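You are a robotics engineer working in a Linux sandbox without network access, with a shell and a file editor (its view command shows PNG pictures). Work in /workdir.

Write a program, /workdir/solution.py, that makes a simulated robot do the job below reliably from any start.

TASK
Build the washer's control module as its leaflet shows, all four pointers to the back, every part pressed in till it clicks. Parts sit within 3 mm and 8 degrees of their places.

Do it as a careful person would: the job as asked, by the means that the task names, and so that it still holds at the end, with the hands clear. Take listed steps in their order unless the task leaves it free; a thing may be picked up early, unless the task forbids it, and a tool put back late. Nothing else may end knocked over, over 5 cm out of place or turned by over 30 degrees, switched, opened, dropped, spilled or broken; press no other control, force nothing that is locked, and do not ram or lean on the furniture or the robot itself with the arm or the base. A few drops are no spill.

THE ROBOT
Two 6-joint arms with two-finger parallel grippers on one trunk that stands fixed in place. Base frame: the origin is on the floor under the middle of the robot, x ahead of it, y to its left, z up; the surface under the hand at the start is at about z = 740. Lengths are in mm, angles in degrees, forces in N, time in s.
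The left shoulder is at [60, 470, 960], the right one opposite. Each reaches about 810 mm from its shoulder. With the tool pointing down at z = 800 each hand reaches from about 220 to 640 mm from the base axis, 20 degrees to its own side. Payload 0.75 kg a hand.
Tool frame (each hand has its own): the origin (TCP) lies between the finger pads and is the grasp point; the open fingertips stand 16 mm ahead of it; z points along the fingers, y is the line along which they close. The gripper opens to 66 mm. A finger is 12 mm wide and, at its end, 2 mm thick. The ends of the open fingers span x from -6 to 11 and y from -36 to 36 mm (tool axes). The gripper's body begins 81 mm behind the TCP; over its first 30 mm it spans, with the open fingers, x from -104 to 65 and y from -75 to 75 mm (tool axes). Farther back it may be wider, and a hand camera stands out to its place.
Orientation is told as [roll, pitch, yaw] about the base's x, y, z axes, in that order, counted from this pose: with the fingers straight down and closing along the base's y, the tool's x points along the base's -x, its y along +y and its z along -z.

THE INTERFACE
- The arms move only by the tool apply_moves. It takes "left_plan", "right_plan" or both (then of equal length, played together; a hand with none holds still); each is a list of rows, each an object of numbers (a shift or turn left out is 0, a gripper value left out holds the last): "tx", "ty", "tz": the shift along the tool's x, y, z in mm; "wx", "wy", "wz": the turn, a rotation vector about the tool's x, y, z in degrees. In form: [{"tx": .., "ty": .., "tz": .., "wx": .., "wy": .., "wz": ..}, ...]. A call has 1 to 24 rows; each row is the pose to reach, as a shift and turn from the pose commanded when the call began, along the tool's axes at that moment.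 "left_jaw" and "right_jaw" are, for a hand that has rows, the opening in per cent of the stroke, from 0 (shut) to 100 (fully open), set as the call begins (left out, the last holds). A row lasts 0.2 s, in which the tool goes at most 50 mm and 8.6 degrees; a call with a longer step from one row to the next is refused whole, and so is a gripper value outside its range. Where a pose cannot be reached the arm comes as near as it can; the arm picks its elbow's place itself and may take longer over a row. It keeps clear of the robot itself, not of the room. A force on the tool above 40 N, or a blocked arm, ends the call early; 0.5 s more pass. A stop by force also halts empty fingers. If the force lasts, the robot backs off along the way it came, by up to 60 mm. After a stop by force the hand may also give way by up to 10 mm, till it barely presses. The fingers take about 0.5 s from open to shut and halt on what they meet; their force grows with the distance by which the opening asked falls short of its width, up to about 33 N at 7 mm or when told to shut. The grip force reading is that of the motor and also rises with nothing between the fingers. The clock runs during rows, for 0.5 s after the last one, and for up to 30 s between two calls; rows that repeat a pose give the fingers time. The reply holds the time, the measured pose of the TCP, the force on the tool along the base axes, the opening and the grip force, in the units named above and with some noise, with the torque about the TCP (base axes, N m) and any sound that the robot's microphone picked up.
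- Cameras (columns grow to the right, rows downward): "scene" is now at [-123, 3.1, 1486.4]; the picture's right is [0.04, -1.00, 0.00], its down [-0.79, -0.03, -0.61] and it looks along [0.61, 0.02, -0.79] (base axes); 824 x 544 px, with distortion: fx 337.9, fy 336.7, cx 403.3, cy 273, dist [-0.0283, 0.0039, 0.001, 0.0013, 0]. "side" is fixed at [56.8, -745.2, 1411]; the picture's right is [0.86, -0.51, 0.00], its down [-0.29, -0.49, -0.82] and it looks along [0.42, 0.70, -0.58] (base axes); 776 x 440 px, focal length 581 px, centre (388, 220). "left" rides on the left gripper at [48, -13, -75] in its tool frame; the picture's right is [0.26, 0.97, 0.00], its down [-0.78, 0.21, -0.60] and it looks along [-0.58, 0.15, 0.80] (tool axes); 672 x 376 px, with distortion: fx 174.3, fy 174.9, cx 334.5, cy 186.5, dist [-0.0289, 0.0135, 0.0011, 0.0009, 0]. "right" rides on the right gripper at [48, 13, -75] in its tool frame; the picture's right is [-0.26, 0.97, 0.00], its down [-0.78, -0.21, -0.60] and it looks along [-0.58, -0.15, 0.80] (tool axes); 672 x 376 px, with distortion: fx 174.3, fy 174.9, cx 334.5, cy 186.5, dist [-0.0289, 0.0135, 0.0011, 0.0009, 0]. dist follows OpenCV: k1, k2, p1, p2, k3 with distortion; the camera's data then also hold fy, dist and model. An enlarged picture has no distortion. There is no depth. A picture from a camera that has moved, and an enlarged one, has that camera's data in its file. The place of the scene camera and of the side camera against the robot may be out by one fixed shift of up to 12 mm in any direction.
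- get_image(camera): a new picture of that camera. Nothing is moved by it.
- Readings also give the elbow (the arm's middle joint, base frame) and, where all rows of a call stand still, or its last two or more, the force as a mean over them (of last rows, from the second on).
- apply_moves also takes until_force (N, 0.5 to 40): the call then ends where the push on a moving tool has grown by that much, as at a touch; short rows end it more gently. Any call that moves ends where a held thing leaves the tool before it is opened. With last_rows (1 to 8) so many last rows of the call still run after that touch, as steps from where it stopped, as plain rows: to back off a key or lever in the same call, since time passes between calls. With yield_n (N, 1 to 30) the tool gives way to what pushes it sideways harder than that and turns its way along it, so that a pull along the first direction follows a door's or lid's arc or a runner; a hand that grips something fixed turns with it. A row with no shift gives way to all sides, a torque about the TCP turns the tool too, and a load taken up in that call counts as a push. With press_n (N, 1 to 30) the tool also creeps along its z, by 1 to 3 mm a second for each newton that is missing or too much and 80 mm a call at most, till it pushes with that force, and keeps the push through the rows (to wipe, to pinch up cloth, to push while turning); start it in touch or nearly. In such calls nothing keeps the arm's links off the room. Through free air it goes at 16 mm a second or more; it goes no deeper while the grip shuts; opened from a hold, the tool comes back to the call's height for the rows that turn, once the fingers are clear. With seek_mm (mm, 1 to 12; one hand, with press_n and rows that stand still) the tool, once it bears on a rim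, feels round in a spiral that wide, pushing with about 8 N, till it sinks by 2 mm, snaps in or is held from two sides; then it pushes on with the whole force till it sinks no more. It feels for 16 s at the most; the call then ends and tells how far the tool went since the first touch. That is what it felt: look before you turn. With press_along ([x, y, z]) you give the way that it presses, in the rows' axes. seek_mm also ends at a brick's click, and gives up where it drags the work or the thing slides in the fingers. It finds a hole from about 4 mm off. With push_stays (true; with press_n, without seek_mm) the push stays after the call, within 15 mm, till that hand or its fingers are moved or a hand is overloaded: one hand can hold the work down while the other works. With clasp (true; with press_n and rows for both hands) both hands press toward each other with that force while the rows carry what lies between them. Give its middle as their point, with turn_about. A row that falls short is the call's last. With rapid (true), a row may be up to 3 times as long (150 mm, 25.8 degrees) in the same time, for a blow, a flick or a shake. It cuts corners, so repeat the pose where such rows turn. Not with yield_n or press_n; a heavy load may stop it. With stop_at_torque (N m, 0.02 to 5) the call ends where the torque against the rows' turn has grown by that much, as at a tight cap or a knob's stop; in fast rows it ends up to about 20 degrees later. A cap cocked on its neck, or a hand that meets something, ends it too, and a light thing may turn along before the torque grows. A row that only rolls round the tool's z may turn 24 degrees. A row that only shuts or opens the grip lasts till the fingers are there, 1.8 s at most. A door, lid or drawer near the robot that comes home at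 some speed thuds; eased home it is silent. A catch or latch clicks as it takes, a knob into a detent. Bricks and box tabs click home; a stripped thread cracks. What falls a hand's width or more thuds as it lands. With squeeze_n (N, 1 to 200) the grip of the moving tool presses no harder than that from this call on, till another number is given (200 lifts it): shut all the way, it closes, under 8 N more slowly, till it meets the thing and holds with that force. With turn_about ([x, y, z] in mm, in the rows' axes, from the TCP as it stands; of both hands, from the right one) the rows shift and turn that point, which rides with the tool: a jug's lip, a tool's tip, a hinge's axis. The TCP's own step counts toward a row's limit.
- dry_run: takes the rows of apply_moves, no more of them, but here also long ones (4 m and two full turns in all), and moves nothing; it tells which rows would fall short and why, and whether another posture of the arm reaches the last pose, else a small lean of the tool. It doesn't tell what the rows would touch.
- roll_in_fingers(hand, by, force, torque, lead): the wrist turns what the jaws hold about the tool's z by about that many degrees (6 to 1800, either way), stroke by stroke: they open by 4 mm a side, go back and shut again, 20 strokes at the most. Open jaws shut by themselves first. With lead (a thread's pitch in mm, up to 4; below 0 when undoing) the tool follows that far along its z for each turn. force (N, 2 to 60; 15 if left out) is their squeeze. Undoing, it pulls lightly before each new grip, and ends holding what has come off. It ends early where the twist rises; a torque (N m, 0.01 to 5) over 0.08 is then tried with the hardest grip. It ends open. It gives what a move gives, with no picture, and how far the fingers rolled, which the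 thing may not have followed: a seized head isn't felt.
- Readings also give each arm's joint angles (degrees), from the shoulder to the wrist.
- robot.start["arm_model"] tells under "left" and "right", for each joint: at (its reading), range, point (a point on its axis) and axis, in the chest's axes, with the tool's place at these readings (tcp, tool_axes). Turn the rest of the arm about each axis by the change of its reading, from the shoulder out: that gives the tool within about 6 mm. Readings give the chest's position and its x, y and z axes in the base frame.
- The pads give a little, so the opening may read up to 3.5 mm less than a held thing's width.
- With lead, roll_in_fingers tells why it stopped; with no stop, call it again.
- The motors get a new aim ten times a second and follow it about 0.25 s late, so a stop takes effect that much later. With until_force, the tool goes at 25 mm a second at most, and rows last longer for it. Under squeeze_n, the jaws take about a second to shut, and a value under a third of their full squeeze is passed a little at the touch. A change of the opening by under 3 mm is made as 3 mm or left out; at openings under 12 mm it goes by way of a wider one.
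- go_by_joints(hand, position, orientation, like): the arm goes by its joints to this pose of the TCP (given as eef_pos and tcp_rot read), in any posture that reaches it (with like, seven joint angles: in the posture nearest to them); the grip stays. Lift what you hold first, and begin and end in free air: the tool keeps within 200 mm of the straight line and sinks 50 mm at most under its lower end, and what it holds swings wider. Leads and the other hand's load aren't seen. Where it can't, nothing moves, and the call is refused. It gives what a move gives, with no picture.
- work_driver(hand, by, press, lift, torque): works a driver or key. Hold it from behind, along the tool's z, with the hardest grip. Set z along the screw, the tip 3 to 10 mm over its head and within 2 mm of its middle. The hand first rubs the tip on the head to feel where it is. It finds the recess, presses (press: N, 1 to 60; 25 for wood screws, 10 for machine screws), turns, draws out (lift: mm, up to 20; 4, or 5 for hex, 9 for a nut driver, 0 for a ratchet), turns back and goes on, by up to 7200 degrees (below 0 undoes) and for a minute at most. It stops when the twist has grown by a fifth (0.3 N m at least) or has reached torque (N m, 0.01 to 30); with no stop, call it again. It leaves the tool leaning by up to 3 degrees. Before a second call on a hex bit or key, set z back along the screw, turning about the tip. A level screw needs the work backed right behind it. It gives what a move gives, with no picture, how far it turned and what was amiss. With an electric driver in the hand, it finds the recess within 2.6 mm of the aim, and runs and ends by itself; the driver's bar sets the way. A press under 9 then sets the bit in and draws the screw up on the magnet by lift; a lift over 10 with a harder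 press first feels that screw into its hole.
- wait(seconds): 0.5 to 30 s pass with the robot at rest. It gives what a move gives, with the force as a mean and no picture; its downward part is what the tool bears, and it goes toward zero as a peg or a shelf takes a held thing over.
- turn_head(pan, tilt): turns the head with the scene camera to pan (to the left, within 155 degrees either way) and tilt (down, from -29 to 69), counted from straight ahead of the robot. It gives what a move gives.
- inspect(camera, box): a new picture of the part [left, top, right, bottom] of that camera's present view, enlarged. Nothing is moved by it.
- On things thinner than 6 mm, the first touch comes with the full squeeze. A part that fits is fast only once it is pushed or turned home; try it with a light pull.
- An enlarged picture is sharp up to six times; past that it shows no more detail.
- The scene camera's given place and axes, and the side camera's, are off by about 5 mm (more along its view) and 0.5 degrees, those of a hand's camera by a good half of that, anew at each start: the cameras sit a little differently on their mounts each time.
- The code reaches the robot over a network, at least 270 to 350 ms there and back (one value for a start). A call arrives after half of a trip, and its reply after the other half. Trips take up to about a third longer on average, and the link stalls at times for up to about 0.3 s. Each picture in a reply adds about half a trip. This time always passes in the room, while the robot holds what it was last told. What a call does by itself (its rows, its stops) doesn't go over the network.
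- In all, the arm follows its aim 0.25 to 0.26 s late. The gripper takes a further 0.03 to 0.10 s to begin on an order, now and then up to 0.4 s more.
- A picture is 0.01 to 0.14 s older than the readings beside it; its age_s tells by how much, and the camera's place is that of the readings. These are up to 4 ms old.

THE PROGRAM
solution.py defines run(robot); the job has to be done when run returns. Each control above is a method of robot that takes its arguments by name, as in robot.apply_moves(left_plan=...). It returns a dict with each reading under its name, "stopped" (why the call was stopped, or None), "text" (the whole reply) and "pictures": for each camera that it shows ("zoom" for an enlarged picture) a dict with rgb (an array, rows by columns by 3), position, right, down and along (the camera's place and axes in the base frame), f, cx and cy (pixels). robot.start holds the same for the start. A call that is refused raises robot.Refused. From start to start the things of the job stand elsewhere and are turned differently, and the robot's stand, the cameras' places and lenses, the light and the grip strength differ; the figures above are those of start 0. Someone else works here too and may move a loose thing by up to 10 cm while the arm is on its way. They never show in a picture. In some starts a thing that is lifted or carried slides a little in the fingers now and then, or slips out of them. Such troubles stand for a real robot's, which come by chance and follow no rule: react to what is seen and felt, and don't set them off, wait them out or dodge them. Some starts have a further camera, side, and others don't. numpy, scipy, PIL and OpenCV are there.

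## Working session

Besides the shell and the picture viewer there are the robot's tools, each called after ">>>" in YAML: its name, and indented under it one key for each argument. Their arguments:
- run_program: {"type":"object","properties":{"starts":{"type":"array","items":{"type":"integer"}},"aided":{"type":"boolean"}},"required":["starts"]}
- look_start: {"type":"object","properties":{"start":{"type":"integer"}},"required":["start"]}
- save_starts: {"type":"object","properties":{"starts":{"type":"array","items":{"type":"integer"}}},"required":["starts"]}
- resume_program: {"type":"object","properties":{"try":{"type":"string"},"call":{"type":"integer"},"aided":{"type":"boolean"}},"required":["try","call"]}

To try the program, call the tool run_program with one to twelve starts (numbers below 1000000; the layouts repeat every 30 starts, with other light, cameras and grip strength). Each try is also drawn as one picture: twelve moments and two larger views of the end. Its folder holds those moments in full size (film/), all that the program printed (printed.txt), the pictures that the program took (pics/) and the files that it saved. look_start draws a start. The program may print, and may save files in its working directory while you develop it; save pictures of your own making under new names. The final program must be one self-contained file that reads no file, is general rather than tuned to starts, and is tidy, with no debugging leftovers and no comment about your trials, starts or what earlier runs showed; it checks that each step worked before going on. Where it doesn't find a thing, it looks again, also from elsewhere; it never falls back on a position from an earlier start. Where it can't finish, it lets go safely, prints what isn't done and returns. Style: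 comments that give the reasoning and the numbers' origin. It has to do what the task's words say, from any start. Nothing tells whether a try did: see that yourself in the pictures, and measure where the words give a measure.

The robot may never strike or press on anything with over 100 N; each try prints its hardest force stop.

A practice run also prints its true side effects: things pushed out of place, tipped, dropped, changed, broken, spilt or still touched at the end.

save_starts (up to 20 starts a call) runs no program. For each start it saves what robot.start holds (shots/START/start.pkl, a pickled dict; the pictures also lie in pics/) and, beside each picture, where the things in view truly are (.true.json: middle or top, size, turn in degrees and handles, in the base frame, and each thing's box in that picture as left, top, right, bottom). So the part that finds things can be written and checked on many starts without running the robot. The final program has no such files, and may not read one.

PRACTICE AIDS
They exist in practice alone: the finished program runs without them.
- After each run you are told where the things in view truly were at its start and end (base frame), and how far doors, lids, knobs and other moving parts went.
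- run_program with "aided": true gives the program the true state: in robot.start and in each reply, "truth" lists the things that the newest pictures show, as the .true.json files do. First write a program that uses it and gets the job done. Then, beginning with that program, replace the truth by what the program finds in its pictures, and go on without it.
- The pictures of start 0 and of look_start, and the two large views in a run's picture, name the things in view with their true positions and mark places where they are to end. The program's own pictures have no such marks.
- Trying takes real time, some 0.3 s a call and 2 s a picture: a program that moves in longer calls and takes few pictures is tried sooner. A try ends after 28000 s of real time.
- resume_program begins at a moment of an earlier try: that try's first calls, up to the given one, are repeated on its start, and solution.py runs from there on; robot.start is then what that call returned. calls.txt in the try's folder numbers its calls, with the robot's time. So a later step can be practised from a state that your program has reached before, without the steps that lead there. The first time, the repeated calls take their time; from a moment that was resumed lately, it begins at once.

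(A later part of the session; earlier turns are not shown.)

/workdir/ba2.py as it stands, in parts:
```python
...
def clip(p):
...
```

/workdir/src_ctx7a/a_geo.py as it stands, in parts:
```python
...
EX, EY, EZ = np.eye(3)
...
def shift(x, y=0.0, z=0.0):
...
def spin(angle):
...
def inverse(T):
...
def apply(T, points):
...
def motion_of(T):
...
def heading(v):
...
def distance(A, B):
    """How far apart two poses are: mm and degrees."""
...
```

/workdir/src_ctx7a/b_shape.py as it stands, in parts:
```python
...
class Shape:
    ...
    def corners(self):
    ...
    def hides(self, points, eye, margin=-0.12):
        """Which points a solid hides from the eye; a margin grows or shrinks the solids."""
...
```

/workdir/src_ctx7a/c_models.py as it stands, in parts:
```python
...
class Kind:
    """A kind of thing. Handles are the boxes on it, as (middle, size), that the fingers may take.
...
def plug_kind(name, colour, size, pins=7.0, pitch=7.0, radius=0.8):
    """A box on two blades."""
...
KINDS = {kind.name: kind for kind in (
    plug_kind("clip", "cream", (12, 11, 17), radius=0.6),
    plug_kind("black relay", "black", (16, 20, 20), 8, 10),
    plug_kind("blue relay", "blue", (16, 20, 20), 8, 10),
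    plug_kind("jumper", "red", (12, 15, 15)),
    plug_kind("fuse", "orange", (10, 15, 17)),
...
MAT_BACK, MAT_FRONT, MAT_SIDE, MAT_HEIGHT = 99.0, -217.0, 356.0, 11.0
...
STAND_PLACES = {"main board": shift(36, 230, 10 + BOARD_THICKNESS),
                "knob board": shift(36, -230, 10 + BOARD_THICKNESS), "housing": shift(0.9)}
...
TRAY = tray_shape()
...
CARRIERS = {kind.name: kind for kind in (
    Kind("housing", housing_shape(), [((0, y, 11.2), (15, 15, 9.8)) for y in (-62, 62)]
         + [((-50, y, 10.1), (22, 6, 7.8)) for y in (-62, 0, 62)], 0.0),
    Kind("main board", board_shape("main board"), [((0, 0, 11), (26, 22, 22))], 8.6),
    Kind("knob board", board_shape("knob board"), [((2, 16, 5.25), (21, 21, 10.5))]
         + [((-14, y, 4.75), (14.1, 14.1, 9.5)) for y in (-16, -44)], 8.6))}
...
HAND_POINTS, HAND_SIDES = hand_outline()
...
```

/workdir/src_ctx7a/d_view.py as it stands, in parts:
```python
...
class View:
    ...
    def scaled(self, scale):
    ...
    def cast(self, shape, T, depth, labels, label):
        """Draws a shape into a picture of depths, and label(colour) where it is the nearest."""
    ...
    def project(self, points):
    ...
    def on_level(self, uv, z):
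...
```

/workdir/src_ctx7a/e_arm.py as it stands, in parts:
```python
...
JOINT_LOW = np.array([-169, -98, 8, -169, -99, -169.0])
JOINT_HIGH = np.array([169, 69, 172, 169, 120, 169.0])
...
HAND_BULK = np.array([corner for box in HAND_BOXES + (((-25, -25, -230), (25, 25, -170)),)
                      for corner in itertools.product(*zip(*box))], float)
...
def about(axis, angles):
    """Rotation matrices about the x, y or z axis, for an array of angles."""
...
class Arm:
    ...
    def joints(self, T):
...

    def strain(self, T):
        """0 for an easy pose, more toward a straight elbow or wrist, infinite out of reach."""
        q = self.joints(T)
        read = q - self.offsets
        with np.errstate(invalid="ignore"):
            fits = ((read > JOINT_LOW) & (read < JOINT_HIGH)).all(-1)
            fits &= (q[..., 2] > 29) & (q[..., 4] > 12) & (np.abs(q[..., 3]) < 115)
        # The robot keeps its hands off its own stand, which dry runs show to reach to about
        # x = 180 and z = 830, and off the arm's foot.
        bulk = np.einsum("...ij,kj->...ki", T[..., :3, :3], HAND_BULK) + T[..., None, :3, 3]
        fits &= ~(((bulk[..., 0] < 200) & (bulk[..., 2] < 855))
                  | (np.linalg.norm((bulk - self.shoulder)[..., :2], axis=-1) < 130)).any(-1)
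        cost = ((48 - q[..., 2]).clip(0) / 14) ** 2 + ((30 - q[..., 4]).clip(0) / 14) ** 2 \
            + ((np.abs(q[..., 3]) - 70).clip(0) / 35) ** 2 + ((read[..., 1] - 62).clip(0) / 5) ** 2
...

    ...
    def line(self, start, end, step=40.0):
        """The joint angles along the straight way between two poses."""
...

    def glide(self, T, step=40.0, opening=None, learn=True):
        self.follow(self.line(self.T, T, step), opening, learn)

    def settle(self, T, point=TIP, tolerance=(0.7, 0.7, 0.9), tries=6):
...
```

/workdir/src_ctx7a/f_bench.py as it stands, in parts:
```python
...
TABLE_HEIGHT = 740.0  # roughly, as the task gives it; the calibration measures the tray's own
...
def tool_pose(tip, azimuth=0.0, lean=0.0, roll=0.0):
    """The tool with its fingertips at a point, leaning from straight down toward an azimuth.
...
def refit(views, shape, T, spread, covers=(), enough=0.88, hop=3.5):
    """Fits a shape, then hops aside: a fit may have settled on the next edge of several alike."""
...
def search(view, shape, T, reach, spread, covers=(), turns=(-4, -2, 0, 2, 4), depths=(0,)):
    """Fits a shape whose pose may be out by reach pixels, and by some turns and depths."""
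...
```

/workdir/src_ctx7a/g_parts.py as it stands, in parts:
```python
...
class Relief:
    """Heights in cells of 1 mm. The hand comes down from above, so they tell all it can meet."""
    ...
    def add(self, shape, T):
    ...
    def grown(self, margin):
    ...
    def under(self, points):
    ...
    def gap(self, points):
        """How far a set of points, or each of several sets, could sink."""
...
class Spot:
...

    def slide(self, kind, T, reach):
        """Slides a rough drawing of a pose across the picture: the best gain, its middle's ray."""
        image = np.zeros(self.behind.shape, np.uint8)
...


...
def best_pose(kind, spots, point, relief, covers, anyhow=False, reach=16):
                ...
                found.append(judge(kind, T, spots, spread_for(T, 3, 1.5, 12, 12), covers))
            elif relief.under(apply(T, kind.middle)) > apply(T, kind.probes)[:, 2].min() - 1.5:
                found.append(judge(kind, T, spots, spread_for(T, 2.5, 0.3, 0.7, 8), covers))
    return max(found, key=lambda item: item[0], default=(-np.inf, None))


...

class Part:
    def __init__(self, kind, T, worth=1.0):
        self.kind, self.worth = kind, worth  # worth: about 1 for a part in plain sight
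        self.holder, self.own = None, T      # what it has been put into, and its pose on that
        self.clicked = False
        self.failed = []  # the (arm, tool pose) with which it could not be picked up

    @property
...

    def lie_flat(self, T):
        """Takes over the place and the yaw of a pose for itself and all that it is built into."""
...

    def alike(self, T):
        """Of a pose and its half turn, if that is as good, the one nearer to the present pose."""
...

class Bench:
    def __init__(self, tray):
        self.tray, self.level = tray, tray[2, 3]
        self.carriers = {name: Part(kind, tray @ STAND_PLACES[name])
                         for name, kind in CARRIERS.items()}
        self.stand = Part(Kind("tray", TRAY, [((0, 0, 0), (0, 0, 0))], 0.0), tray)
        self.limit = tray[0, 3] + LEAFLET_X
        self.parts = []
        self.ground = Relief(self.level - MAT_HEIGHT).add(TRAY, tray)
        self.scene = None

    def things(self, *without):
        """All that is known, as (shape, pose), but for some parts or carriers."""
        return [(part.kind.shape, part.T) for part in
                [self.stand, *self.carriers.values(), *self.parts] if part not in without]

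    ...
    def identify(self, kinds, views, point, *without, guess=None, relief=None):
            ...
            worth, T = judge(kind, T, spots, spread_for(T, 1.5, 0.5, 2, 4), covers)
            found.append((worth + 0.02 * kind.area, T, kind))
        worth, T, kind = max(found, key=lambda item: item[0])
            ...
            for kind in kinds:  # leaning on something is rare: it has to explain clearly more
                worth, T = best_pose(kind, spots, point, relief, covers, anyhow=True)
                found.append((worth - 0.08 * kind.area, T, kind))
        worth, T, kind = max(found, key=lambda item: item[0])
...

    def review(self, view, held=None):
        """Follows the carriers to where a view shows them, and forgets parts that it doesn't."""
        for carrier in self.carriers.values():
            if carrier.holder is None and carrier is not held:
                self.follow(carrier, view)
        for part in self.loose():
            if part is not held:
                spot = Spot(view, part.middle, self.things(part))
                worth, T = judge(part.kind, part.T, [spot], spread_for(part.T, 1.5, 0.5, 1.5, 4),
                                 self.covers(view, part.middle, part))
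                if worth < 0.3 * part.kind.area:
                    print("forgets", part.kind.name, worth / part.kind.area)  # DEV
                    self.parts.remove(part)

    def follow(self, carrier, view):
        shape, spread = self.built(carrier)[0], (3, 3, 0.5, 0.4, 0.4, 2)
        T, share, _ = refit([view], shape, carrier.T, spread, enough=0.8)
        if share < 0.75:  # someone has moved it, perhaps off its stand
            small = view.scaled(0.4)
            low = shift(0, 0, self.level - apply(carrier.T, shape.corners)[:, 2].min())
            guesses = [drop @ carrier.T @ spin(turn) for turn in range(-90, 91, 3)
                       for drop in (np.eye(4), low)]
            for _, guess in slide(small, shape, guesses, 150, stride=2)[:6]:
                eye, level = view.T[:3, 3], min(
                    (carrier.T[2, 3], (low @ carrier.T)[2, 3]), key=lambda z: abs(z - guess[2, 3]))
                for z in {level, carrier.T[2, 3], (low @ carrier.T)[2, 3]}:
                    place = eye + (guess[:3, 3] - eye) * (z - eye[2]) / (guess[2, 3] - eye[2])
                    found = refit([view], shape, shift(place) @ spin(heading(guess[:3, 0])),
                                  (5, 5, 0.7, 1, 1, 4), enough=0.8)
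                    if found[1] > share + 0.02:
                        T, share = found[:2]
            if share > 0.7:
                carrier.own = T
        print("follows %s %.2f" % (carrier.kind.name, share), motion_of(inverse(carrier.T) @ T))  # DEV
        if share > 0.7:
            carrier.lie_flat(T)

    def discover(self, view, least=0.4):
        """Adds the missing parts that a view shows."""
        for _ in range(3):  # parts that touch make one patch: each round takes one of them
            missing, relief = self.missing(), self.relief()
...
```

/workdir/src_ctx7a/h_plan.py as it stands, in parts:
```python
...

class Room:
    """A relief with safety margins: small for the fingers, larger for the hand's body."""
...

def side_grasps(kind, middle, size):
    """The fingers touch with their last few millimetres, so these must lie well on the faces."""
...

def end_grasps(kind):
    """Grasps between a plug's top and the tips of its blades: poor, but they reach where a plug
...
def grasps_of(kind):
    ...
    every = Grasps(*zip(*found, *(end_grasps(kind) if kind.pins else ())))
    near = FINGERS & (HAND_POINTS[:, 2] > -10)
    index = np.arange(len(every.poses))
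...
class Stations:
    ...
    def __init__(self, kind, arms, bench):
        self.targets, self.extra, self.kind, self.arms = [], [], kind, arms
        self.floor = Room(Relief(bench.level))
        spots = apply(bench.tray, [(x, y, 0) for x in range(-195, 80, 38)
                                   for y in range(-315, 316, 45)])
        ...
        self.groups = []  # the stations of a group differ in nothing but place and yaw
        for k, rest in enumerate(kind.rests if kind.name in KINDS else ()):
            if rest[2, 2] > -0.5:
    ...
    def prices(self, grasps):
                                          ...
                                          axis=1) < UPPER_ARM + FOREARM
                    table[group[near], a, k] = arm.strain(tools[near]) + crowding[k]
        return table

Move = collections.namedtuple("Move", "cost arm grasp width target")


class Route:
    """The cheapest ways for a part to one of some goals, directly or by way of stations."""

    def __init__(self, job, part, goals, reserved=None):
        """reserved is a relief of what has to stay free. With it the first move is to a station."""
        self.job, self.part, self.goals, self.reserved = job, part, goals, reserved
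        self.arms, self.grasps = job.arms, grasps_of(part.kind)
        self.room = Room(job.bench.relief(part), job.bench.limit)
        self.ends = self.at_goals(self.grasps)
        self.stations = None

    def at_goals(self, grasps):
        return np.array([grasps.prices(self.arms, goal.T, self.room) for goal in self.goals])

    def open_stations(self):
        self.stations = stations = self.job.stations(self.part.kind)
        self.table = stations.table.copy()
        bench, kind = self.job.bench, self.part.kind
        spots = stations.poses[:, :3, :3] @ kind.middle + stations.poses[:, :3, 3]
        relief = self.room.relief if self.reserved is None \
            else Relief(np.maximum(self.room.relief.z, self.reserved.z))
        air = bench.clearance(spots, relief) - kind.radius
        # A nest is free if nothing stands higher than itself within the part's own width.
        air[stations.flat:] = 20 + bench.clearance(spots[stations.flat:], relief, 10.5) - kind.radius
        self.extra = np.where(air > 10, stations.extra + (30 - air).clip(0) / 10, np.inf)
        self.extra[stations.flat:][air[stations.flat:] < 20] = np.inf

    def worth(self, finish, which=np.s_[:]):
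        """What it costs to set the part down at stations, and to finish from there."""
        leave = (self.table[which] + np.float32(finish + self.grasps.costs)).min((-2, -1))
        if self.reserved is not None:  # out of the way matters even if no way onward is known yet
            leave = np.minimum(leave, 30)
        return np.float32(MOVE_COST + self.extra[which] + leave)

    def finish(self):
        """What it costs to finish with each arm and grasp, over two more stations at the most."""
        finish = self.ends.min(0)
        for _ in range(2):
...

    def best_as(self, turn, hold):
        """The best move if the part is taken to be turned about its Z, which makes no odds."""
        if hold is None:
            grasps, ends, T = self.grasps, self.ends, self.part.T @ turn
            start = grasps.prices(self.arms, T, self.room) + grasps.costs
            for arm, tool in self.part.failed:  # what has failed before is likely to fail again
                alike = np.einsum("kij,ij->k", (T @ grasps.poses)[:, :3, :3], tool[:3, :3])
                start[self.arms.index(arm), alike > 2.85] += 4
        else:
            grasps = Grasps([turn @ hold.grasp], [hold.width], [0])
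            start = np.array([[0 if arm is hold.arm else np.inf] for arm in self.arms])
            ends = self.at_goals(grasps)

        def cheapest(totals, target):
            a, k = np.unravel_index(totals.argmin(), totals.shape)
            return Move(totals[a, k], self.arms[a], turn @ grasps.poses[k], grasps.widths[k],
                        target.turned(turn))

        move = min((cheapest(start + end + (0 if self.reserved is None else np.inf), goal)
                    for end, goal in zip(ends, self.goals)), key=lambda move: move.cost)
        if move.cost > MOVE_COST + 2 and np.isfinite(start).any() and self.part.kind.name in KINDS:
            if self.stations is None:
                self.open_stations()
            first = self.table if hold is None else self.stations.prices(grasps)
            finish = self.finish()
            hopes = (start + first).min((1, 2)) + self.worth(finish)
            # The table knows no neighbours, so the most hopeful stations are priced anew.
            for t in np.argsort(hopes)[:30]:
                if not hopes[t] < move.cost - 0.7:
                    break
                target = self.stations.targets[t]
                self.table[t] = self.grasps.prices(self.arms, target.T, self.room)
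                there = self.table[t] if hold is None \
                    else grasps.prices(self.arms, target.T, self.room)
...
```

```bash
cd /workdir/runs/027_start9; sed -n 1190,1345p log.txt | grep -v "follow \|shot" | cut -c1-170
```

```text
PLACE[1061 2084s cpu 131] blue relay (6.0, 30.0, 10.5)
  PLAN[1061 2084s] pick blue relay left 3.5 at [-178.  278.    8.] lean 45>45 close Y tip [ 0.  0. 13.] -> main board [-66.  -6.  26.]
    find 0.79 [-0.51  0.67 -1.31 -0.27 -0.85 -0.55] TRUTH err [-1.  -0.3 -0.5] tilt 90/90
      settle [-0.37  0.05 -0.54] 0.3
    find 0.89 [ 0.11 -0.01  0.22  0.15  0.29 -0.06] TRUTH err [-1.5 -0.6 -0.7] tilt 90/90
      settle [-0.08  0.2   0.95] 0.24
    at [ 0.08 -0.2  -0.95] opening 28.0 of 20.0
    hold 0.97 [0.49 0.09 0.92 0.07 0.23 0.17] | 0.98 [0.59 0.1  1.27 0.2  0.29 0.32] open 18.5
  PLAN[1071 2110s] held blue relay left 3.5 at [-180.  277.    7.] lean 46>45 close Y tip [-1.5 -0.1 12.1] -> main board [-66.  -6.  26.]
    hold 1.00 [ 0.36  0.08  0.54  0.11 -0.11  0.26] | 0.99 [ 0.41  0.12  0.75  0.27 -0.06  0.44] open 18.5
    locate main board 0.95 [ 0.73  0.25 -1.27 -0.91 -0.43  0.19]
      settle [0.52 0.05 1.62] 0.35
      settle [ 0.96 -0.56  1.08] 0.78
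      settle [0.42 0.23 0.9 ] 0.12
    try (0, 0) [0.04 0.96 9.59] F [ 1. -2. -0.]
      dip [0.21 0.26 7.07] F [-1.  3.  3.]
      sink 4 [0.07 0.14 6.38] F [-1. -0.  6.]
      sink 7 [0.04 0.36 5.29] F [ 0. -1.  8.]
      sink 11 [-0.17  0.38  5.1 ] F [-1.  1. 11.]
    hold 0.99 [0.31 0.08 0.53 0.11 0.02 0.29] | 0.99 [0.36 0.11 0.73 0.25 0.07 0.49] open 18.5
    locate main board 0.94 [-1.23  1.05 -1.22 -0.88 -0.35 -0.03]
      settle [-0.57  0.   -0.24] 0.34
    try (0, 0) [-0.94  0.76 10.72] F [-1.  3.  0.]
      dip [0.15 0.36 7.19] F [-2.  4.  2.]
      sink 4 [0.2  0.39 6.59] F [-0.  0.  4.]
      sink 7 [0.21 0.23 5.18] F [0. 0. 8.]
      sink 11 [-0.09  0.2   4.69] F [ 1. -1. 11.]
      settle [ 1.49 -0.    5.64] 0.37
      settle [ 1.73 -0.07  5.3 ] 0.84
      settle [ 1.79 -0.08  5.24] 0.34
      settle [ 2.13 -0.02  4.5 ] 0.86
      settle [ 0.11  0.21 -1.14] 0.33
    try (0, 1.3) [-0.3  -0.28 11.64] F [ 0. -0. -2.]
      dip [ 0.99 -0.64  7.6 ] F [ 0. -0.  2.]
      sink 4 [ 0.95 -0.65  6.61] F [-0. -1.  4.]
      sink 7 [ 0.96 -0.84  4.9 ] F [ 1. -2.  7.]
      sink 11 [ 0.85 -0.87  4.61] F [-0. -2. 12.]
      settle [ 2.43 -3.49  6.13] 1.13
      settle [ 2.44 -3.32  6.13] 1.15
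      settle [ 2.38 -3.45  5.92] 0.99
      settle [ 2.28 -3.41  5.92] 0.98
      settle [ 2.08 -3.22  5.81] 0.95
      settle [ 2.08 -3.09  5.71] 0.93
      settle [ 1.43 -2.84  5.29] 0.81
    try (0, -1.3) [ 1.05 -0.85  5.23] F [-4.  8. -5.]
      dip [ 0.89 -0.87  5.34] F [-4.  6.  4.]
      sink 4 [ 0.84 -0.94  5.25] F [-3.  2.  9.]
      sink 7 [ 0.89 -0.98  5.15] F [-2.  4.  9.]
      sink 11 [ 0.77 -1.08  4.95] F [-1.  1. 15.]
    hold 0.99 [0.3  0.06 0.49 0.1  0.01 0.28] | 0.99 [0.35 0.05 0.68 0.09 0.06 0.53] open 18.5
    locate main board 0.95 [-3.52  3.07 -1.26 -0.82 -0.43  0.08]
      settle [ 0.37 -0.37  1.38] 0.37
      settle [-0.5   0.42 -0.84] 0.69
      settle [0.07 0.95 0.33] 0.2
      settle [ 0.33 -0.49  1.16] 0.16
      settle [ 0.16 -0.25  0.37] 0.22
    try (0, 0) [-0.22  0.48 10.12] F [ 1. -1. -1.]
      dip [0.81 0.28 7.29] F [-1.  4.  4.]
      sink 4 [0.77 0.04 6.6 ] F [-0.  0.  6.]
      sink 7 [0.23 0.3  5.41] F [ 2. -1.  5.]
      sink 11 [-0.03  0.05  4.8 ] F [ 1. -2. 11.]
      settle [ 3.36 -1.57  5.75] 0.74
      settle [ 3.41 -1.55  5.66] 0.81
      settle [ 3.26 -1.51  5.65] 0.67
      settle [ 3.36 -1.43  5.57] 0.87
      settle [ 2.91 -1.22  5.36] 0.82
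      settle [ 2.76 -1.18  5.24] 0.64
      settle [ 2.71 -1.23  5.14] 0.68
    try (1.8, 0) [ 0.52 -0.53  5.37] F [-4.  2. -4.]
      dip [ 0.37 -0.55  5.48] F [-3.  7.  4.]
      sink 4 [ 0.21 -0.61  5.38] F [-3.  2.  6.]
      sink 7 [ 0.05 -0.6   5.08] F [-0. -3. 12.]
      sink 11 [ 0.19 -0.74  4.91] F [-1.  1. 13.]
      settle [ 0.27 -2.72  5.64] 0.67
      settle [ 0.33 -2.73  5.55] 0.64
      settle [ 0.28 -2.63  5.53] 0.51
      settle [ 1.11 -2.67  4.  ] 1.11
      settle [ 0.62 -2.63  3.52] 0.46
      settle [1.75 0.21 1.12] 0.51
      settle [ 0.83  0.45 -0.17] 0.64
    try (-1.8, 0) [ 2.23  1.2  10.67] F [-1.  0. -2.]
      dip [2.76 0.24 7.45] F [-2.  6.  6.]
      sink 4 [2.45 0.27 7.46] F [ 0. -0.  6.]
      sink 7 [2.6  0.2  7.47] F [-1.  2.  9.]
    hold 0.98 [ 0.35  0.08  0.54  0.12 -0.12  0.31] | 0.97 [ 0.41  0.09  0.74  0.17 -0.07  0.58] open 18.5
    locate main board 0.96 [-2.12  2.12 -0.89 -0.84 -0.49 -0.03]
      settle [0.78 0.5  0.17] 0.24
      settle [0.33 0.17 0.28] 0.54
    try (0, 0) [-0.06  0.91 10.21] F [ 1. -1. -1.]
      dip [1.13 0.24 6.47] F [-2.  1.  2.]
      sink 4 [1.09 0.13 6.08] F [ 0. -2.  4.]
      sink 7 [0.48 0.04 5.27] F [ 1. -1.  8.]
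      sink 11 [ 0.28 -0.05  4.88] F [ 0. -0. 13.]
      press 10 0 [ 0.1 -0.  -0.1] [-0. -1. 10.] 0
      press 15 0 [ 0.2   0.01 -0.31] [ 1.  0. 15.] 0
      press 18 0 [ 0.4   0.01 -0.61] [ 3. -5. 17.] 0
      press 18 2 [ 0.2  -0.38 -1.94] [ 4. -8. 17.] 0
    pressed False [ 0.23  0.34  2.87 -1.07 -0.06  0.11]
    punch left lean 8 price 0.7
    locate main board 0.89 [-0.38  0.35 -1.68 -0.66 -0.25 -0.17]
    in seat 0.97 [0.12 0.66 2.66 0.23 1.27 0.53]
      settle [-0.12 -0.02 -2.71] 0.04
      settle [-0.05  0.19  0.07] 0.13
      touch [-0.87 -0.13  3.86] [-1.  1.  6.]
      press 8 0 [ 0.09  0.1  -0.21] [ 1. -1. 13.] 0
      press 15 0 [ 0.5   0.11 -0.4 ] [ 2. -0. 18.] 0
      press 21 0 [-0.21  1.69 -2.03] [ 3. -3. 19.] 0
      [1190 apply_moves] ['heard: snap']
      press 26 0 [-0.52  2.49 -3.35] [ 3. -2. 23.] 1
PLACE[1192 2336s cpu 135] blue relay (6.0, -30.0, 10.5)
```

```bash
cd /workdir; cat tmp/plansim.py; cat tmp/det.py; cat core.py; grep -h "in seat" runs/027_start9/log.txt
```

```text
import sys,time; sys.path.insert(0,'/workdir')
import core; from core import *; from truth import *
exec(open('/workdir/xdev.py').read(),vars(core)); from core import *
core.DEV['shots']=False
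def true_pose(kind,c,yaw,tilt,tray,rng):
    # yaw of a lying part is not enough to tell the pin side: take both at random
    mid=shift(0,0,-(kind.height-kind.pins)/2)
    if kind.round: R=spin(yaw+90)
    elif tilt<12: R=spin(yaw+90)
    else: R=spin(yaw+90+180*rng.integers(2))@pose(about(1,float(tilt)))
    T=tray@shift(c)@R@mid
    return T
class Fake:
    def __init__(s,n): s.start=pickle.load(open('/workdir/shots/%d/start.pkl'%n,'rb')); s.Refused=KeyError; s.n=0; s.clock=0; s.latest=[]
class FakeHands(Hands):
    moves=0
    def park(s,*a): pass
    def pick(s,part,move,room): s.hold=Hold(move.arm,part,move.grasp,move.width); s.moves+=1; s.log.append(part.kind.name[:1]+part.kind.name.split()[-1][:3]+'XYZ'[np.abs(move.grasp[:3,1]).argmax()].lower()); s.cost=move.cost; return True
    def lift(s): pass
    def set_down(s,t,room): s.hold.part.own=t.T; s.hold=None; s.log[-1]+='>m'
    def put_in(s,t,room):
        p=s.hold.part; s.hold=None
        if t.holder is s.bench.stand: p.own=t.T; s.log[-1]+='>n'
        else: p.holder,p.own,p.clicked=t.holder,shift(0,0,SEAT_GAP*(p.kind.name in KINDS))@t.seat,True; s.log[-1]+=':%.0f'%s.cost
    def drop(s,room): raise RuntimeError('drop')
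def make(n):
    rng=np.random.default_rng(n); job=Job(Fake(n)); core.DEV['job']=job
    T=truth(n); mb=[t for t in T if t['name'].startswith('main')][0]['centre']; tray=shift(mb[0]-36,mb[1]-230,751.)
    b=job.bench=Bench(tray); job.hands=FakeHands(job.arms,b); job.hands.log=[]
    for name,c,yaw,tilt in rel(n):
        k=KINDS[NM.get(name,name)]; P=true_pose(k,c,yaw,tilt,tray,rng)
        if k.name=='clip' and tilt<105 or tilt>80 and tilt<100 and not k.round and abs((c[2]+(11 if c[2]<3.5 else 0))-k.handles[0][1][1]/2)<0.8: P=P@shift(k.middle)@spin(90)@shift(-k.middle)
        b.parts.append(Part(k,P))
    for name in('yellow key','blue key'):
        while 1:
            p=apply(tray,(rng.uniform(-200,-20),rng.uniform(-330,330),0))
            if b.clearance(p,b.relief())>22: break
        b.parts.append(Part(KINDS[name],KINDS[name].resting(0,rng.uniform(0,360),p[0],p[1],751)))
    return job
if __name__=='__main__':
  import io,contextlib
  for n in map(int,[a for a in sys.argv[1:] if a!='-v']):
    job=make(n); b=job.bench; t0=time.time(); out=io.StringIO(); fails=[]
    with contextlib.redirect_stdout(sys.stdout if '-v' in sys.argv else out):
        job.berth=job.choose_berth(); h=b.carriers['housing']
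        if not job.clear(footprint(h.T,job.berth,margin=15)): fails.append('clear')
        if distance(h.T,job.berth)[0]>8 and Route(job,h,[Target(job.berth)]).best() is None: fails.append('drag')
        h.own=job.berth; job.sweep=lambda n:None; job.hands.log.append('|')
        for step in PLACES:
            for _ in range(2):
                for place in job.undone(step): job.fill(*place)
            fails+=[p[0] for p in job.undone(step)]
    print(n,'tray',b.tray[:2,3],'berth',job.berth[:2,3],'moves',job.hands.moves,'%.0fs'%(time.time()-t0),'FAILS',fails,'\n   ',' '.join(job.hands.log),flush=True)
import sys,time; sys.path.insert(0,'/workdir')
from core import *; from truth import *
SC=[(0,'runs/010_start0/scene')]+[(n,f'runs/013_start{n}/scene') for n in(1,3,4,5,6,7,8)]
NM={'nylon clip':'clip','jumper plug':'jumper','plug-in fuse':'fuse','display module':'display','cycle dial':'dial','option knob':'knob'}
if __name__=='__main__':
  crops=[];labels=[]
  for n,f in SC:
    if len(sys.argv)>1 and str(n) not in sys.argv[1:]: continue
    v=loadv(f); tray=v.tray; t0=time.time(); v.white=white_of([v],tray)
    b=Bench(tray); b.discover(v); TR=rel(n)
    print(n,'missing',dict(b.missing()),'%.1f s'%(time.time()-t0),' '.join('%.2f'%p.worth for p in b.parts))
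    for p in b.parts:
        kind,T=p.kind,p.T
        c=apply(inverse(tray)@T,(0,0,(kind.height-kind.pins)/2)); tilt=angle_between(T[:3,2],EZ)
        tr=min(TR,key=lambda t:np.linalg.norm(t[1]-c)); known=kind.name not in('blue key','yellow key')
        bad=known and (np.linalg.norm(tr[1]-c)>1.6 or abs(tilt-tr[3])>5 or NM.get(tr[0],tr[0])!=kind.name or kind.round and abs(wrap(heading(T[:3,0])-tr[2]))>6)
        if bad: print('  %-12s %.2f'%(kind.name,p.worth),c.round(0),'%3.0f %3.0f'%(tilt,heading(T[:3,0])),'|',tr[0],(c-tr[1]).round(1),tr[3],tr[2])
        if bad or p.worth<.7 or not known and abs(tilt-90)>3:
            im=draw(v.facing(p.middle,50,.25),kind.shape,T); crops.append(im); labels.append('%d %s %.2f'%(n,kind.name[:7],p.worth))
  montage(crops,8,'tmp/o.png',200,labels)
import glob,os,pickle
_here=os.path.dirname(os.path.abspath(__file__))
for _f in sorted(glob.glob(_here+'/src/[a-y]_*.py')):
    exec(compile(open(_f).read(),_f,'exec'))
np.set_printoptions(precision=2,suppress=True,linewidth=160)
from mont import montage
def load(f):
    p=pickle.load(open(f+'.pkl','rb')); p['rgb']=cv2.imread(f+'.png')[...,::-1].copy(); v=View(p); v.meta=p; v.name=os.path.basename(f); return v
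def loadv(f):
    f=f[:-3] if f.endswith('.vw') else f
    v=View.__new__(View); vars(v).update(pickle.load(open(f+'.vw','rb'))); v.rgb=cv2.imread(f+'.png')[...,::-1].copy()
    v.image=cv2.GaussianBlur(v.rgb.astype(np.float32),(0,0),0.8); v.name=os.path.basename(f)
    v.white=getattr(v,'white',np.full(3,200.))
    v.covers=[(fingers_shape(v.opening),v.tool,1.5)] if hasattr(v,'opening') else []
    return v
    in seat 0.90 [-3.34 -0.23  1.22 -0.14  0.16  0.2 ]
    in seat 0.82 [-0.59 -0.18  1.08 -0.68 -2.93 -0.32]
    in seat 0.97 [0.12 0.66 2.66 0.23 1.27 0.53]
    in seat 0.92 [ 0.45  0.09  0.96 -1.89  3.54 -0.7 ]
    in seat 0.94 [ 0.37 -0.47  0.64 -0.85  0.23 -1.24]
    in seat 0.79 [-0.97  2.31  0.16 -4.51  1.17  0.42]
    in seat 0.63 [-1.52 -0.29 -1.2   0.24 -0.81 -0.66]
    in seat 0.70 [-1.66 -0.26 -0.4  -1.34 -1.1  -0.61]
    in seat 0.69 [-0.39  1.64  4.71 -6.87 -0.02  1.47]
    in seat 0.68 [-1.95  1.33  0.44  1.21  1.23 -1.3 ]
    in seat 0.53 [ 0.29 -1.23  3.06 -2.13 -0.78 -0.47]
    in seat 0.95 [-0.21  0.24  1.26 -0.04 -2.88 -1.12]
    in seat 0.99 [ 1.47 -0.98 -1.09 -2.67  4.91  0.42]
    in seat 0.89 [-0.73 -0.1   3.99 -0.5  -0.98 -0.44]
```

```bash
cd /workdir; python - <<'EOF'
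import re
def sub(f,a,b,n=1):
    s=open(f).read(); assert s.count(a)>=1,(f,a); assert n!=1 or s.count(a)==1,(f,a,s.count(a)); open(f,'w').write(s.replace(a,b))
sub('src/c_models.py','plug_kind("clip", "cream", (12, 11, 17), radius=0.6)','plug_kind("clip", "cream", (12, 12, 17), radius=0.6)')

# ---- arm
f='src/e_arm.py'
sub(f,'''    def strain(self, T):
        """0 for an easy pose, more toward a straight elbow or wrist, infinite out of reach."""
        q = self.joints(T)
        read = q - self.offsets
        with np.errstate(invalid="ignore"):
            fits = ((read > JOINT_LOW) & (read < JOINT_HIGH)).all(-1)
            fits &= (q[..., 2] > 29) & (q[..., 4] > 12) & (np.abs(q[..., 3]) < 115)
        # The robot keeps its hands off its own stand, which dry runs show to reach to about
        # x = 180 and z = 830, and off the arm's foot.
        bulk = np.einsum("...ij,kj->...ki", T[..., :3, :3], HAND_BULK) + T[..., None, :3, 3]
        fits &= ~(((bulk[..., 0] < 200) & (bulk[..., 2] < 855))
                  | (np.linalg.norm((bulk - self.shoulder)[..., :2], axis=-1) < 130)).any(-1)
''','''    def strain(self, T, slack=0.0):
        """0 for an easy pose, more toward a straight elbow or wrist, infinite out of reach.

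        A slack of 1 uses up some of the safety margins."""
        q = self.joints(T)
        read = q - self.offsets
        with np.errstate(invalid="ignore"):
            fits = ((read > JOINT_LOW - 2 * slack) & (read < JOINT_HIGH + 2 * slack)).all(-1)
            fits &= (q[..., 2] > 29 - 5 * slack) & (q[..., 4] > 12 - 3 * slack) \\
                & (np.abs(q[..., 3]) < 115 + 15 * slack)
        # The robot keeps its hands off its own stand, which reaches to about x = 180 and z = 830,
        # and off the arm's foot.
        bulk = np.einsum("...ij,kj->...ki", T[..., :3, :3], HAND_BULK) + T[..., None, :3, 3]
        fits &= ~(((bulk[..., 0] < 200 - 7 * slack) & (bulk[..., 2] < 855 - 7 * slack))
                  | (np.linalg.norm((bulk - self.shoulder)[..., :2], axis=-1) < 130 - 7 * slack)
                  ).any(-1)
''')
sub(f,'''    def glide(self, T, step=40.0, opening=None, learn=True):
        self.follow(self.line(self.T, T, step), opening, learn)
''','''    def glide(self, *poses, step=40.0, opening=None, learn=True):
        """Goes straight from pose to pose, by at most step mm in a row."""
        self.follow([q for A, B in zip([self.T, *poses], poses) for q in self.line(A, B, step)],
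                    opening, learn)
''')

# ---- bench
f='src/g_parts.py'
sub(f,'''        self.clicked = False
        self.failed = []  # the (arm, tool pose) with which it could not be picked up
''','''        self.clicked, self.punches = False, 0
''')
s=open(f).read()
a=s.index('    def lie_flat(self, T):'); b=s.index('    def alike(self, T):')
s=s[:a]+'''    def slide_to(self, T):
        """Takes over the place and the yaw of a pose, with all that it is built into."""
        self.root.own = sliding(self.T, T) @ self.root.own

'''+s[b:]
s=s.replace('''class Part:
''','''def sliding(A, B):
    """The level motion that gives pose A the place and the yaw of pose B."""
    return shift(*B[:2, 3]) @ spin(heading(B[:3, 0]) - heading(A[:3, 0])) @ shift(*-A[:2, 3])


class Part:
''')
a=s.index('class Bench:'); b=s.index('    def things(self, *without):')
s=s[:a]+'''class Bench:
    def __init__(self, tray):
        self.level, self.limit = tray[2, 3], tray[0, 3] + LEAFLET_X
        self.stand = Part(Kind("tray", TRAY, [((0, 0, 0), (0, 0, 0))], 0.0), tray)
        self.ground = Relief(self.level - MAT_HEIGHT).add(TRAY, tray)
        self.carriers = {name: Part(kind, tray @ STAND_PLACES[name])
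                         for name, kind in CARRIERS.items()}
        self.parts = []
        self.shunned = []  # the (arm, tool pose) at which something has gone wrong

    @property
    def tray(self):
        return self.stand.T

'''+s[b:]
a=s.index('    def review(self, view, held=None):'); b=s.index('    def discover(self')
s=s[:a]+'''    def review(self, view, held=None):
        """Follows the tray and the carriers to where a view shows them, and forgets the loose
        parts that are not where they were."""
        self.follow_tray(view)
        for carrier in self.carriers.values():
            if carrier.holder is None and carrier is not held:
                self.follow(carrier, view)
        for part in self.loose():
            if part is not held:
                spot = Spot(view, part.middle, self.things(part))
                worth, _ = judge(part.kind, part.T, [spot], spread_for(part.T, 1.5, 0.5, 1.5, 4),
                                 self.covers(view, part.middle, part))
                shown = spot.shown(part.kind, part.T)
                if shown > 0.35 and worth < (0.5 * shown - 0.25) * part.kind.area:
                    print("forgets", part.kind.name, worth / part.kind.area, shown)  # DEV
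                    self.parts.remove(part)

    def follow_tray(self, view):
        """The tray is loose too, and what lies on it goes along."""
        covers = [(shape, T, 1.0) for shape, T in self.things(self.stand)]
        T, share, _ = refit([view], TRAY, self.tray, (5, 5, 0.2, 0.05, 0.05, 1), covers, 0.8)
        if share < 0.7:
            T, share, _ = search(view, TRAY, self.tray, 150, (8, 8, 0.2, 0.05, 0.05, 2), covers)
        off, turned = distance(T, self.tray)
        print("follows tray %.2f" % share, motion_of(inverse(self.tray) @ T))  # DEV
        if share > 0.6 and (off > 0.8 or turned > 0.15):
            change = sliding(self.tray, T)
            for part in [*self.carriers.values(), *self.parts]:
                if part.holder is None and self.ground.under(part.middle) > self.level - 1:
                    part.own = change @ part.own
            self.stand.own = change @ self.tray
            self.ground = Relief(self.level - MAT_HEIGHT).add(TRAY, self.tray)

    def follow(self, carrier, view):
        shape = self.built(carrier)[0]
        T, share, _ = refit([view], shape, carrier.T, (3, 3, 0.5, 0.4, 0.4, 2), enough=0.8)
        print("follows %s %.2f" % (carrier.kind.name, share), motion_of(inverse(carrier.T) @ T))  # DEV
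        if share > 0.75:
            carrier.slide_to(T)
            return
        # Someone has moved it, or it has fallen: it may lie on the mat, or lean on something.
        found, low = [(T, share)], self.level - shape.corners[:, 2].min()
        for z in (low, low + 10) if carrier.kind.entry else (low,):
            guesses = [shift(*carrier.T[:2, 3], z) @ spin(turn) for turn in range(-180, 180, 4)]
            for _, guess in slide(view.scaled(0.4), shape, guesses, 150, stride=2)[:4]:
                guess = shift(view.on_level(view.project(guess[:3, 3]), z)) \\
                    @ spin(heading(guess[:3, 0]))
                found.append(refit([view], shape, guess, (5, 5, 0.7, 1, 1, 4), enough=0.8)[:2])
                T, share, _ = refit([view], shape, guess, (5, 5, 4, 5, 8, 4), enough=0.8)
                found.append((T, share - 0.05))
        T, share = max(found, key=lambda item: item[1])
        print("   search %.2f" % share, motion_of(inverse(carrier.T) @ T))  # DEV
        if share > found[0][1] + 0.03 and share > 0.62:
            carrier.own = T
        elif found[0][1] > 0.62:
            carrier.slide_to(found[0][0])

'''+s[b:]
open(f,'w').write(s)
sub(f,'''    def slide(self, kind, T, reach):
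        """Slides a rough drawing''','''    def shown(self, kind, T):
        """The share of a pose's silhouette that nothing known hides."""
        images = np.zeros((2, *self.behind.shape), np.uint8)
        for image, depth in zip(images, (self.depth + 0.5, np.full_like(self.depth, 1e5))):
            self.view.cast(kind.shape, T, depth, image, lambda c: 1)
        return images[0, self.behind != HIDDEN].sum() / max(images[1].sum(), 1)

    def slide(self, kind, T, reach):
        """Slides a rough drawing''')
sub(f,'''            elif relief.under(apply(T, kind.middle)) > apply(T, kind.probes)[:, 2].min() - 1.5:
                found.append(judge(kind, T, spots, spread_for(T, 2.5, 0.3, 0.7, 8), covers))
''','''                continue
            lowest = apply(T, kind.probes)[:, 2].min()
            if relief.under(apply(T, kind.middle)) > lowest - 1.5:
                worth, T = judge(kind, T, spots, spread_for(T, 2.5, 0.3, 0.7, 8), covers)
                # What is rare has to explain more: lying on top of something, or upside down, or
                # a knob that doesn't stand.
                rarity = 0.07 * (lowest > TABLE_HEIGHT + MAT_HEIGHT + 3) \\
                    + (0.12 * (R[2, 2] < 0.9) if kind.round else 0.04 * (R[2, 2] < -0.9))
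                found.append((worth - rarity * kind.area, T))
''')
sub(f,'''                worth, T = best_pose(kind, spots, point, relief, covers, anyhow=True)
                found.append((worth - 0.08 * kind.area, T, kind))''','''                worth, T = best_pose(kind, spots, point, relief, covers, anyhow=True)
                found.append((worth - (0.16 if kind.round else 0.09) * kind.area, T, kind))''')
sub(f,'found.append((worth + 0.02 * kind.area, T, kind))','found.append((worth + 0.04 * kind.area, T, kind))')

# ---- plan
f='src/h_plan.py'
s=open(f).read()
a=s.index('class Room:'); b=s.index('def side_grasps(')
s=s[:a]+'''Move = collections.namedtuple("Move", "cost arm grasp width target")


class Room:
    """A relief with safety margins: small for the fingers, larger for the hand's body."""

    def __init__(self, bench, relief):
        self.relief, self.shunned = relief, bench.shunned
        self.tight, self.easy, self.body = (relief.grown(margin) for margin in (1, 2, 7))
        self.body.z[np.arange(Relief.SIZE[0]) + Relief.ORIGIN[0] > bench.limit] = 2000


class Grasps:
    """Ways to hold a thing: the tool's poses in its axes, the widths, and how poor each hold is.

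    Plans are made with full margins. A grasp never comes out quite as planned, so one that has been
    decided on is judged with a slack of 1, which uses up some of them."""

    def __init__(self, poses, widths, costs, slack=0):
        self.poses, self.widths, self.costs = (np.array(a, float) for a in (poses, widths, costs))
        self.slack = slack

    def only(self, index):
        return Grasps(self.poses[index], self.widths[index], self.costs[index])

    def points(self, tools, index, air, which=np.s_[:]):
        """The hand's points at some of the grasps, with air beside each finger."""
        spread = (self.widths[index, None] / 2 + air) * HAND_SIDES[which]
        return HAND_POINTS[which] @ np.swapaxes(tools[index, :3, :3], 1, 2) \\
            + tools[index, None, :3, 3] + spread[..., None] * tools[index, None, :3, 1]

    def crowding(self, T, room, wanted=True):
        """What each grasp on the thing at pose T costs for lack of room; infinite if it hits."""
        tools, slack = T @ self.poses, self.slack
        lean = np.degrees(np.arccos(-tools[:, 2, 2].clip(-1, 1)))
        costs = np.full(len(tools), np.inf)
        live = np.flatnonzero((lean < 58 + 10 * slack) & (np.abs(tools[:, 2, 1]) < 0.6) & wanted)
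        live = live[room.relief.gap(self.points(tools, live, NARROW, KEY_POINTS)) > -slack]
        tight = (room.relief if slack else room.tight).gap(self.points(tools, live, NARROW, FINGERS))
        easy = room.easy.gap(self.points(tools, live, WIDE, FINGERS))
        body = room.body.gap(self.points(tools, live, 0, ~FINGERS))
        cost = 0.4 * (3 - easy).clip(0, 4) + 1.0 * (2 - tight).clip(0, 2) \\
            + 0.25 * (12 - body).clip(0) + 3 * (1 + tools[live, 2, 2]) \\
            + 0.15 * (lean[live] - 48).clip(0, 10)
        costs[live] = np.where((tight > 0.4 - slack) & (body > 3 - 3 * slack), cost, np.inf)
        return costs

    def prices(self, arms, T, room):
        """What it costs each arm to use each grasp on the thing at pose T; infinite if it can't."""
        tools = T @ self.poses
        down = np.flatnonzero(tools[:, 2, 2] < -0.35)
        costs = np.full((len(arms), len(tools)), np.inf)
        for row, arm in zip(costs, arms):
            row[down] = sum(arm.strain(shift(0, 0, z) @ tools[down], self.slack) / 2 for z in (0, 70))
            for tool in (tool for who, tool in room.shunned if who is arm):
                # What has failed is likely to fail again within 15 mm and 22 degrees.
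                row += 4 * ((np.linalg.norm(tools[:, :3, 3] - tool[:3, 3], axis=1) < 15)
                            & (np.einsum("kij,ij->k", tools[:, :3, :3], tool[:3, :3]) > 2.85))
        return costs + self.crowding(T, room, np.isfinite(costs).any(0))

    def cheapest(self, arms, prices, target=None):
        a, k = np.unravel_index((prices + self.costs).argmin(), prices.shape)
        return Move(prices[a, k] + self.costs[k], arms[a], self.poses[k], self.widths[k], target)


def feasible(arm, grasp, width, T, room):
    """Whether a grasp that has been decided on can be used on the thing at pose T."""
    return np.isfinite(Grasps([grasp], [width], [0], 1).prices([arm], T, room)).all()


'''+s[b:]
a=s.index('def end_grasps(kind):'); b=s.index('    near = FINGERS & (HAND_POINTS')
s=s[:a]+'''def rough_grasps(part):
    """Grasps about a part's middle at any yaw, whatever faces or corners the pads then meet. They
    will do to fetch a part that lies too far out, or too awkwardly, for a clean one."""
    points, found = apply(part.T, part.kind.shape.corners) - part.middle, []
    low, high = points[:, 2].min(), points[:, 2].max()
    for azimuth, lean, roll, z in itertools.product(
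            range(0, 360, 6), range(0, 57, 4), (0, 180), (low + 5.5, (low + high) / 2, high - 3.5)):
        closing = about(2, azimuth) @ EY
        span = points @ closing
        tip = part.middle + closing * (span.max() + span.min()) / 2 + EZ * z
        found.append((inverse(part.T) @ tool_pose(tip, azimuth, lean, roll), np.ptp(span),
                      np.ptp(span) / 4 + max(z, 0) / 2))
    return Grasps(*zip(*found))


@functools.lru_cache(None)
def grasps_of(kind):
    every = Grasps(*zip(*(grasp for handle in kind.handles for grasp in side_grasps(kind, *handle))))
'''+s[b:]
s=s.replace('''        self.targets, self.extra, self.kind, self.arms = [], [], kind, arms
        self.floor = Room(Relief(bench.level))
''','''        self.targets, self.extra, self.arms, self.tray = [], [], arms, bench.tray
        self.floor = Room(bench, Relief(bench.level))
        self.floor.body = self.floor.relief
''')
s=s.replace("for k, rest in enumerate(kind.rests if kind.name in KINDS else ()):","for k, rest in enumerate(kind.rests):")
s=s.replace("table[group[near], a, k] = arm.strain(tools[near]) + crowding[k]","table[group[near], a, k] = arm.strain(tools[near], grasps.slack) + crowding[k]")
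s=s.replace('''Move = collections.namedtuple("Move", "cost arm grasp width target")


class Route:''','class Route:')
s=s.replace("self.room = Room(job.bench.relief(part), job.bench.limit)","self.room = Room(job.bench, job.bench.relief(part))")
a=s.index('    def best_as(self, turn, hold):')
s=s[:a]+'''    def best_as(self, turn, hold):
        """The best move if the part is taken to be turned about its Z, which makes no odds."""
        if hold is None:
            grasps, ends = self.grasps, self.ends
            start = grasps.prices(self.arms, self.part.T @ turn, self.room)
        else:
            grasps = Grasps([turn @ hold.grasp], [hold.width], [0], 1)
            start = np.array([[0 if arm is hold.arm else np.inf] for arm in self.arms])
            ends = self.at_goals(grasps)
        doubtful = hold is not None and hold.doubtful  # such a hold only does to lay the part down
        direct = np.inf if doubtful or self.reserved is not None else 0
        move = min((grasps.cheapest(self.arms, start + end + direct, goal)
                    for end, goal in zip(ends, self.goals)), key=lambda move: move.cost)
        if move.cost > MOVE_COST + 2 + 5 * grasps.slack and np.isfinite(start).any() \\
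                and self.part.kind.name in KINDS:
            if self.stations is None:
                self.open_stations()
            first = self.table if hold is None else self.stations.prices(grasps)
            finish = self.finish()
            hopes = (start + grasps.costs + first).min((1, 2)) + self.worth(finish)
            hopes[self.stations.flat:] += np.inf if doubtful else 0
            # The table knows no neighbours, so the most hopeful stations are priced anew.
            for t in np.argsort(hopes)[:30]:
                if not hopes[t] < move.cost - 0.7:
                    break
                target = self.stations.targets[t]
                self.table[t] = self.grasps.prices(self.arms, target.T, self.room)
                there = self.table[t] if hold is None \\
                    else grasps.prices(self.arms, target.T, self.room)
                move = min(move, grasps.cheapest(self.arms, start + there + self.worth(finish, t),
                                                 target), key=lambda move: move.cost)
        return move._replace(grasp=turn @ move.grasp, target=move.target.turned(turn))
'''
open(f,'w').write(s)
EOF
grep -n "Room(" src/*.py
```

```text
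src/h_plan.py:153:        self.floor = Room(bench, Relief(bench.level))
src/h_plan.py:198:        self.room = Room(job.bench, job.bench.relief(part))
src/i_hands.py:316:        room = Room(bench.relief(part), bench.limit)
src/j_job.py:189:        room = Room(bench.ground, bench.limit)
```

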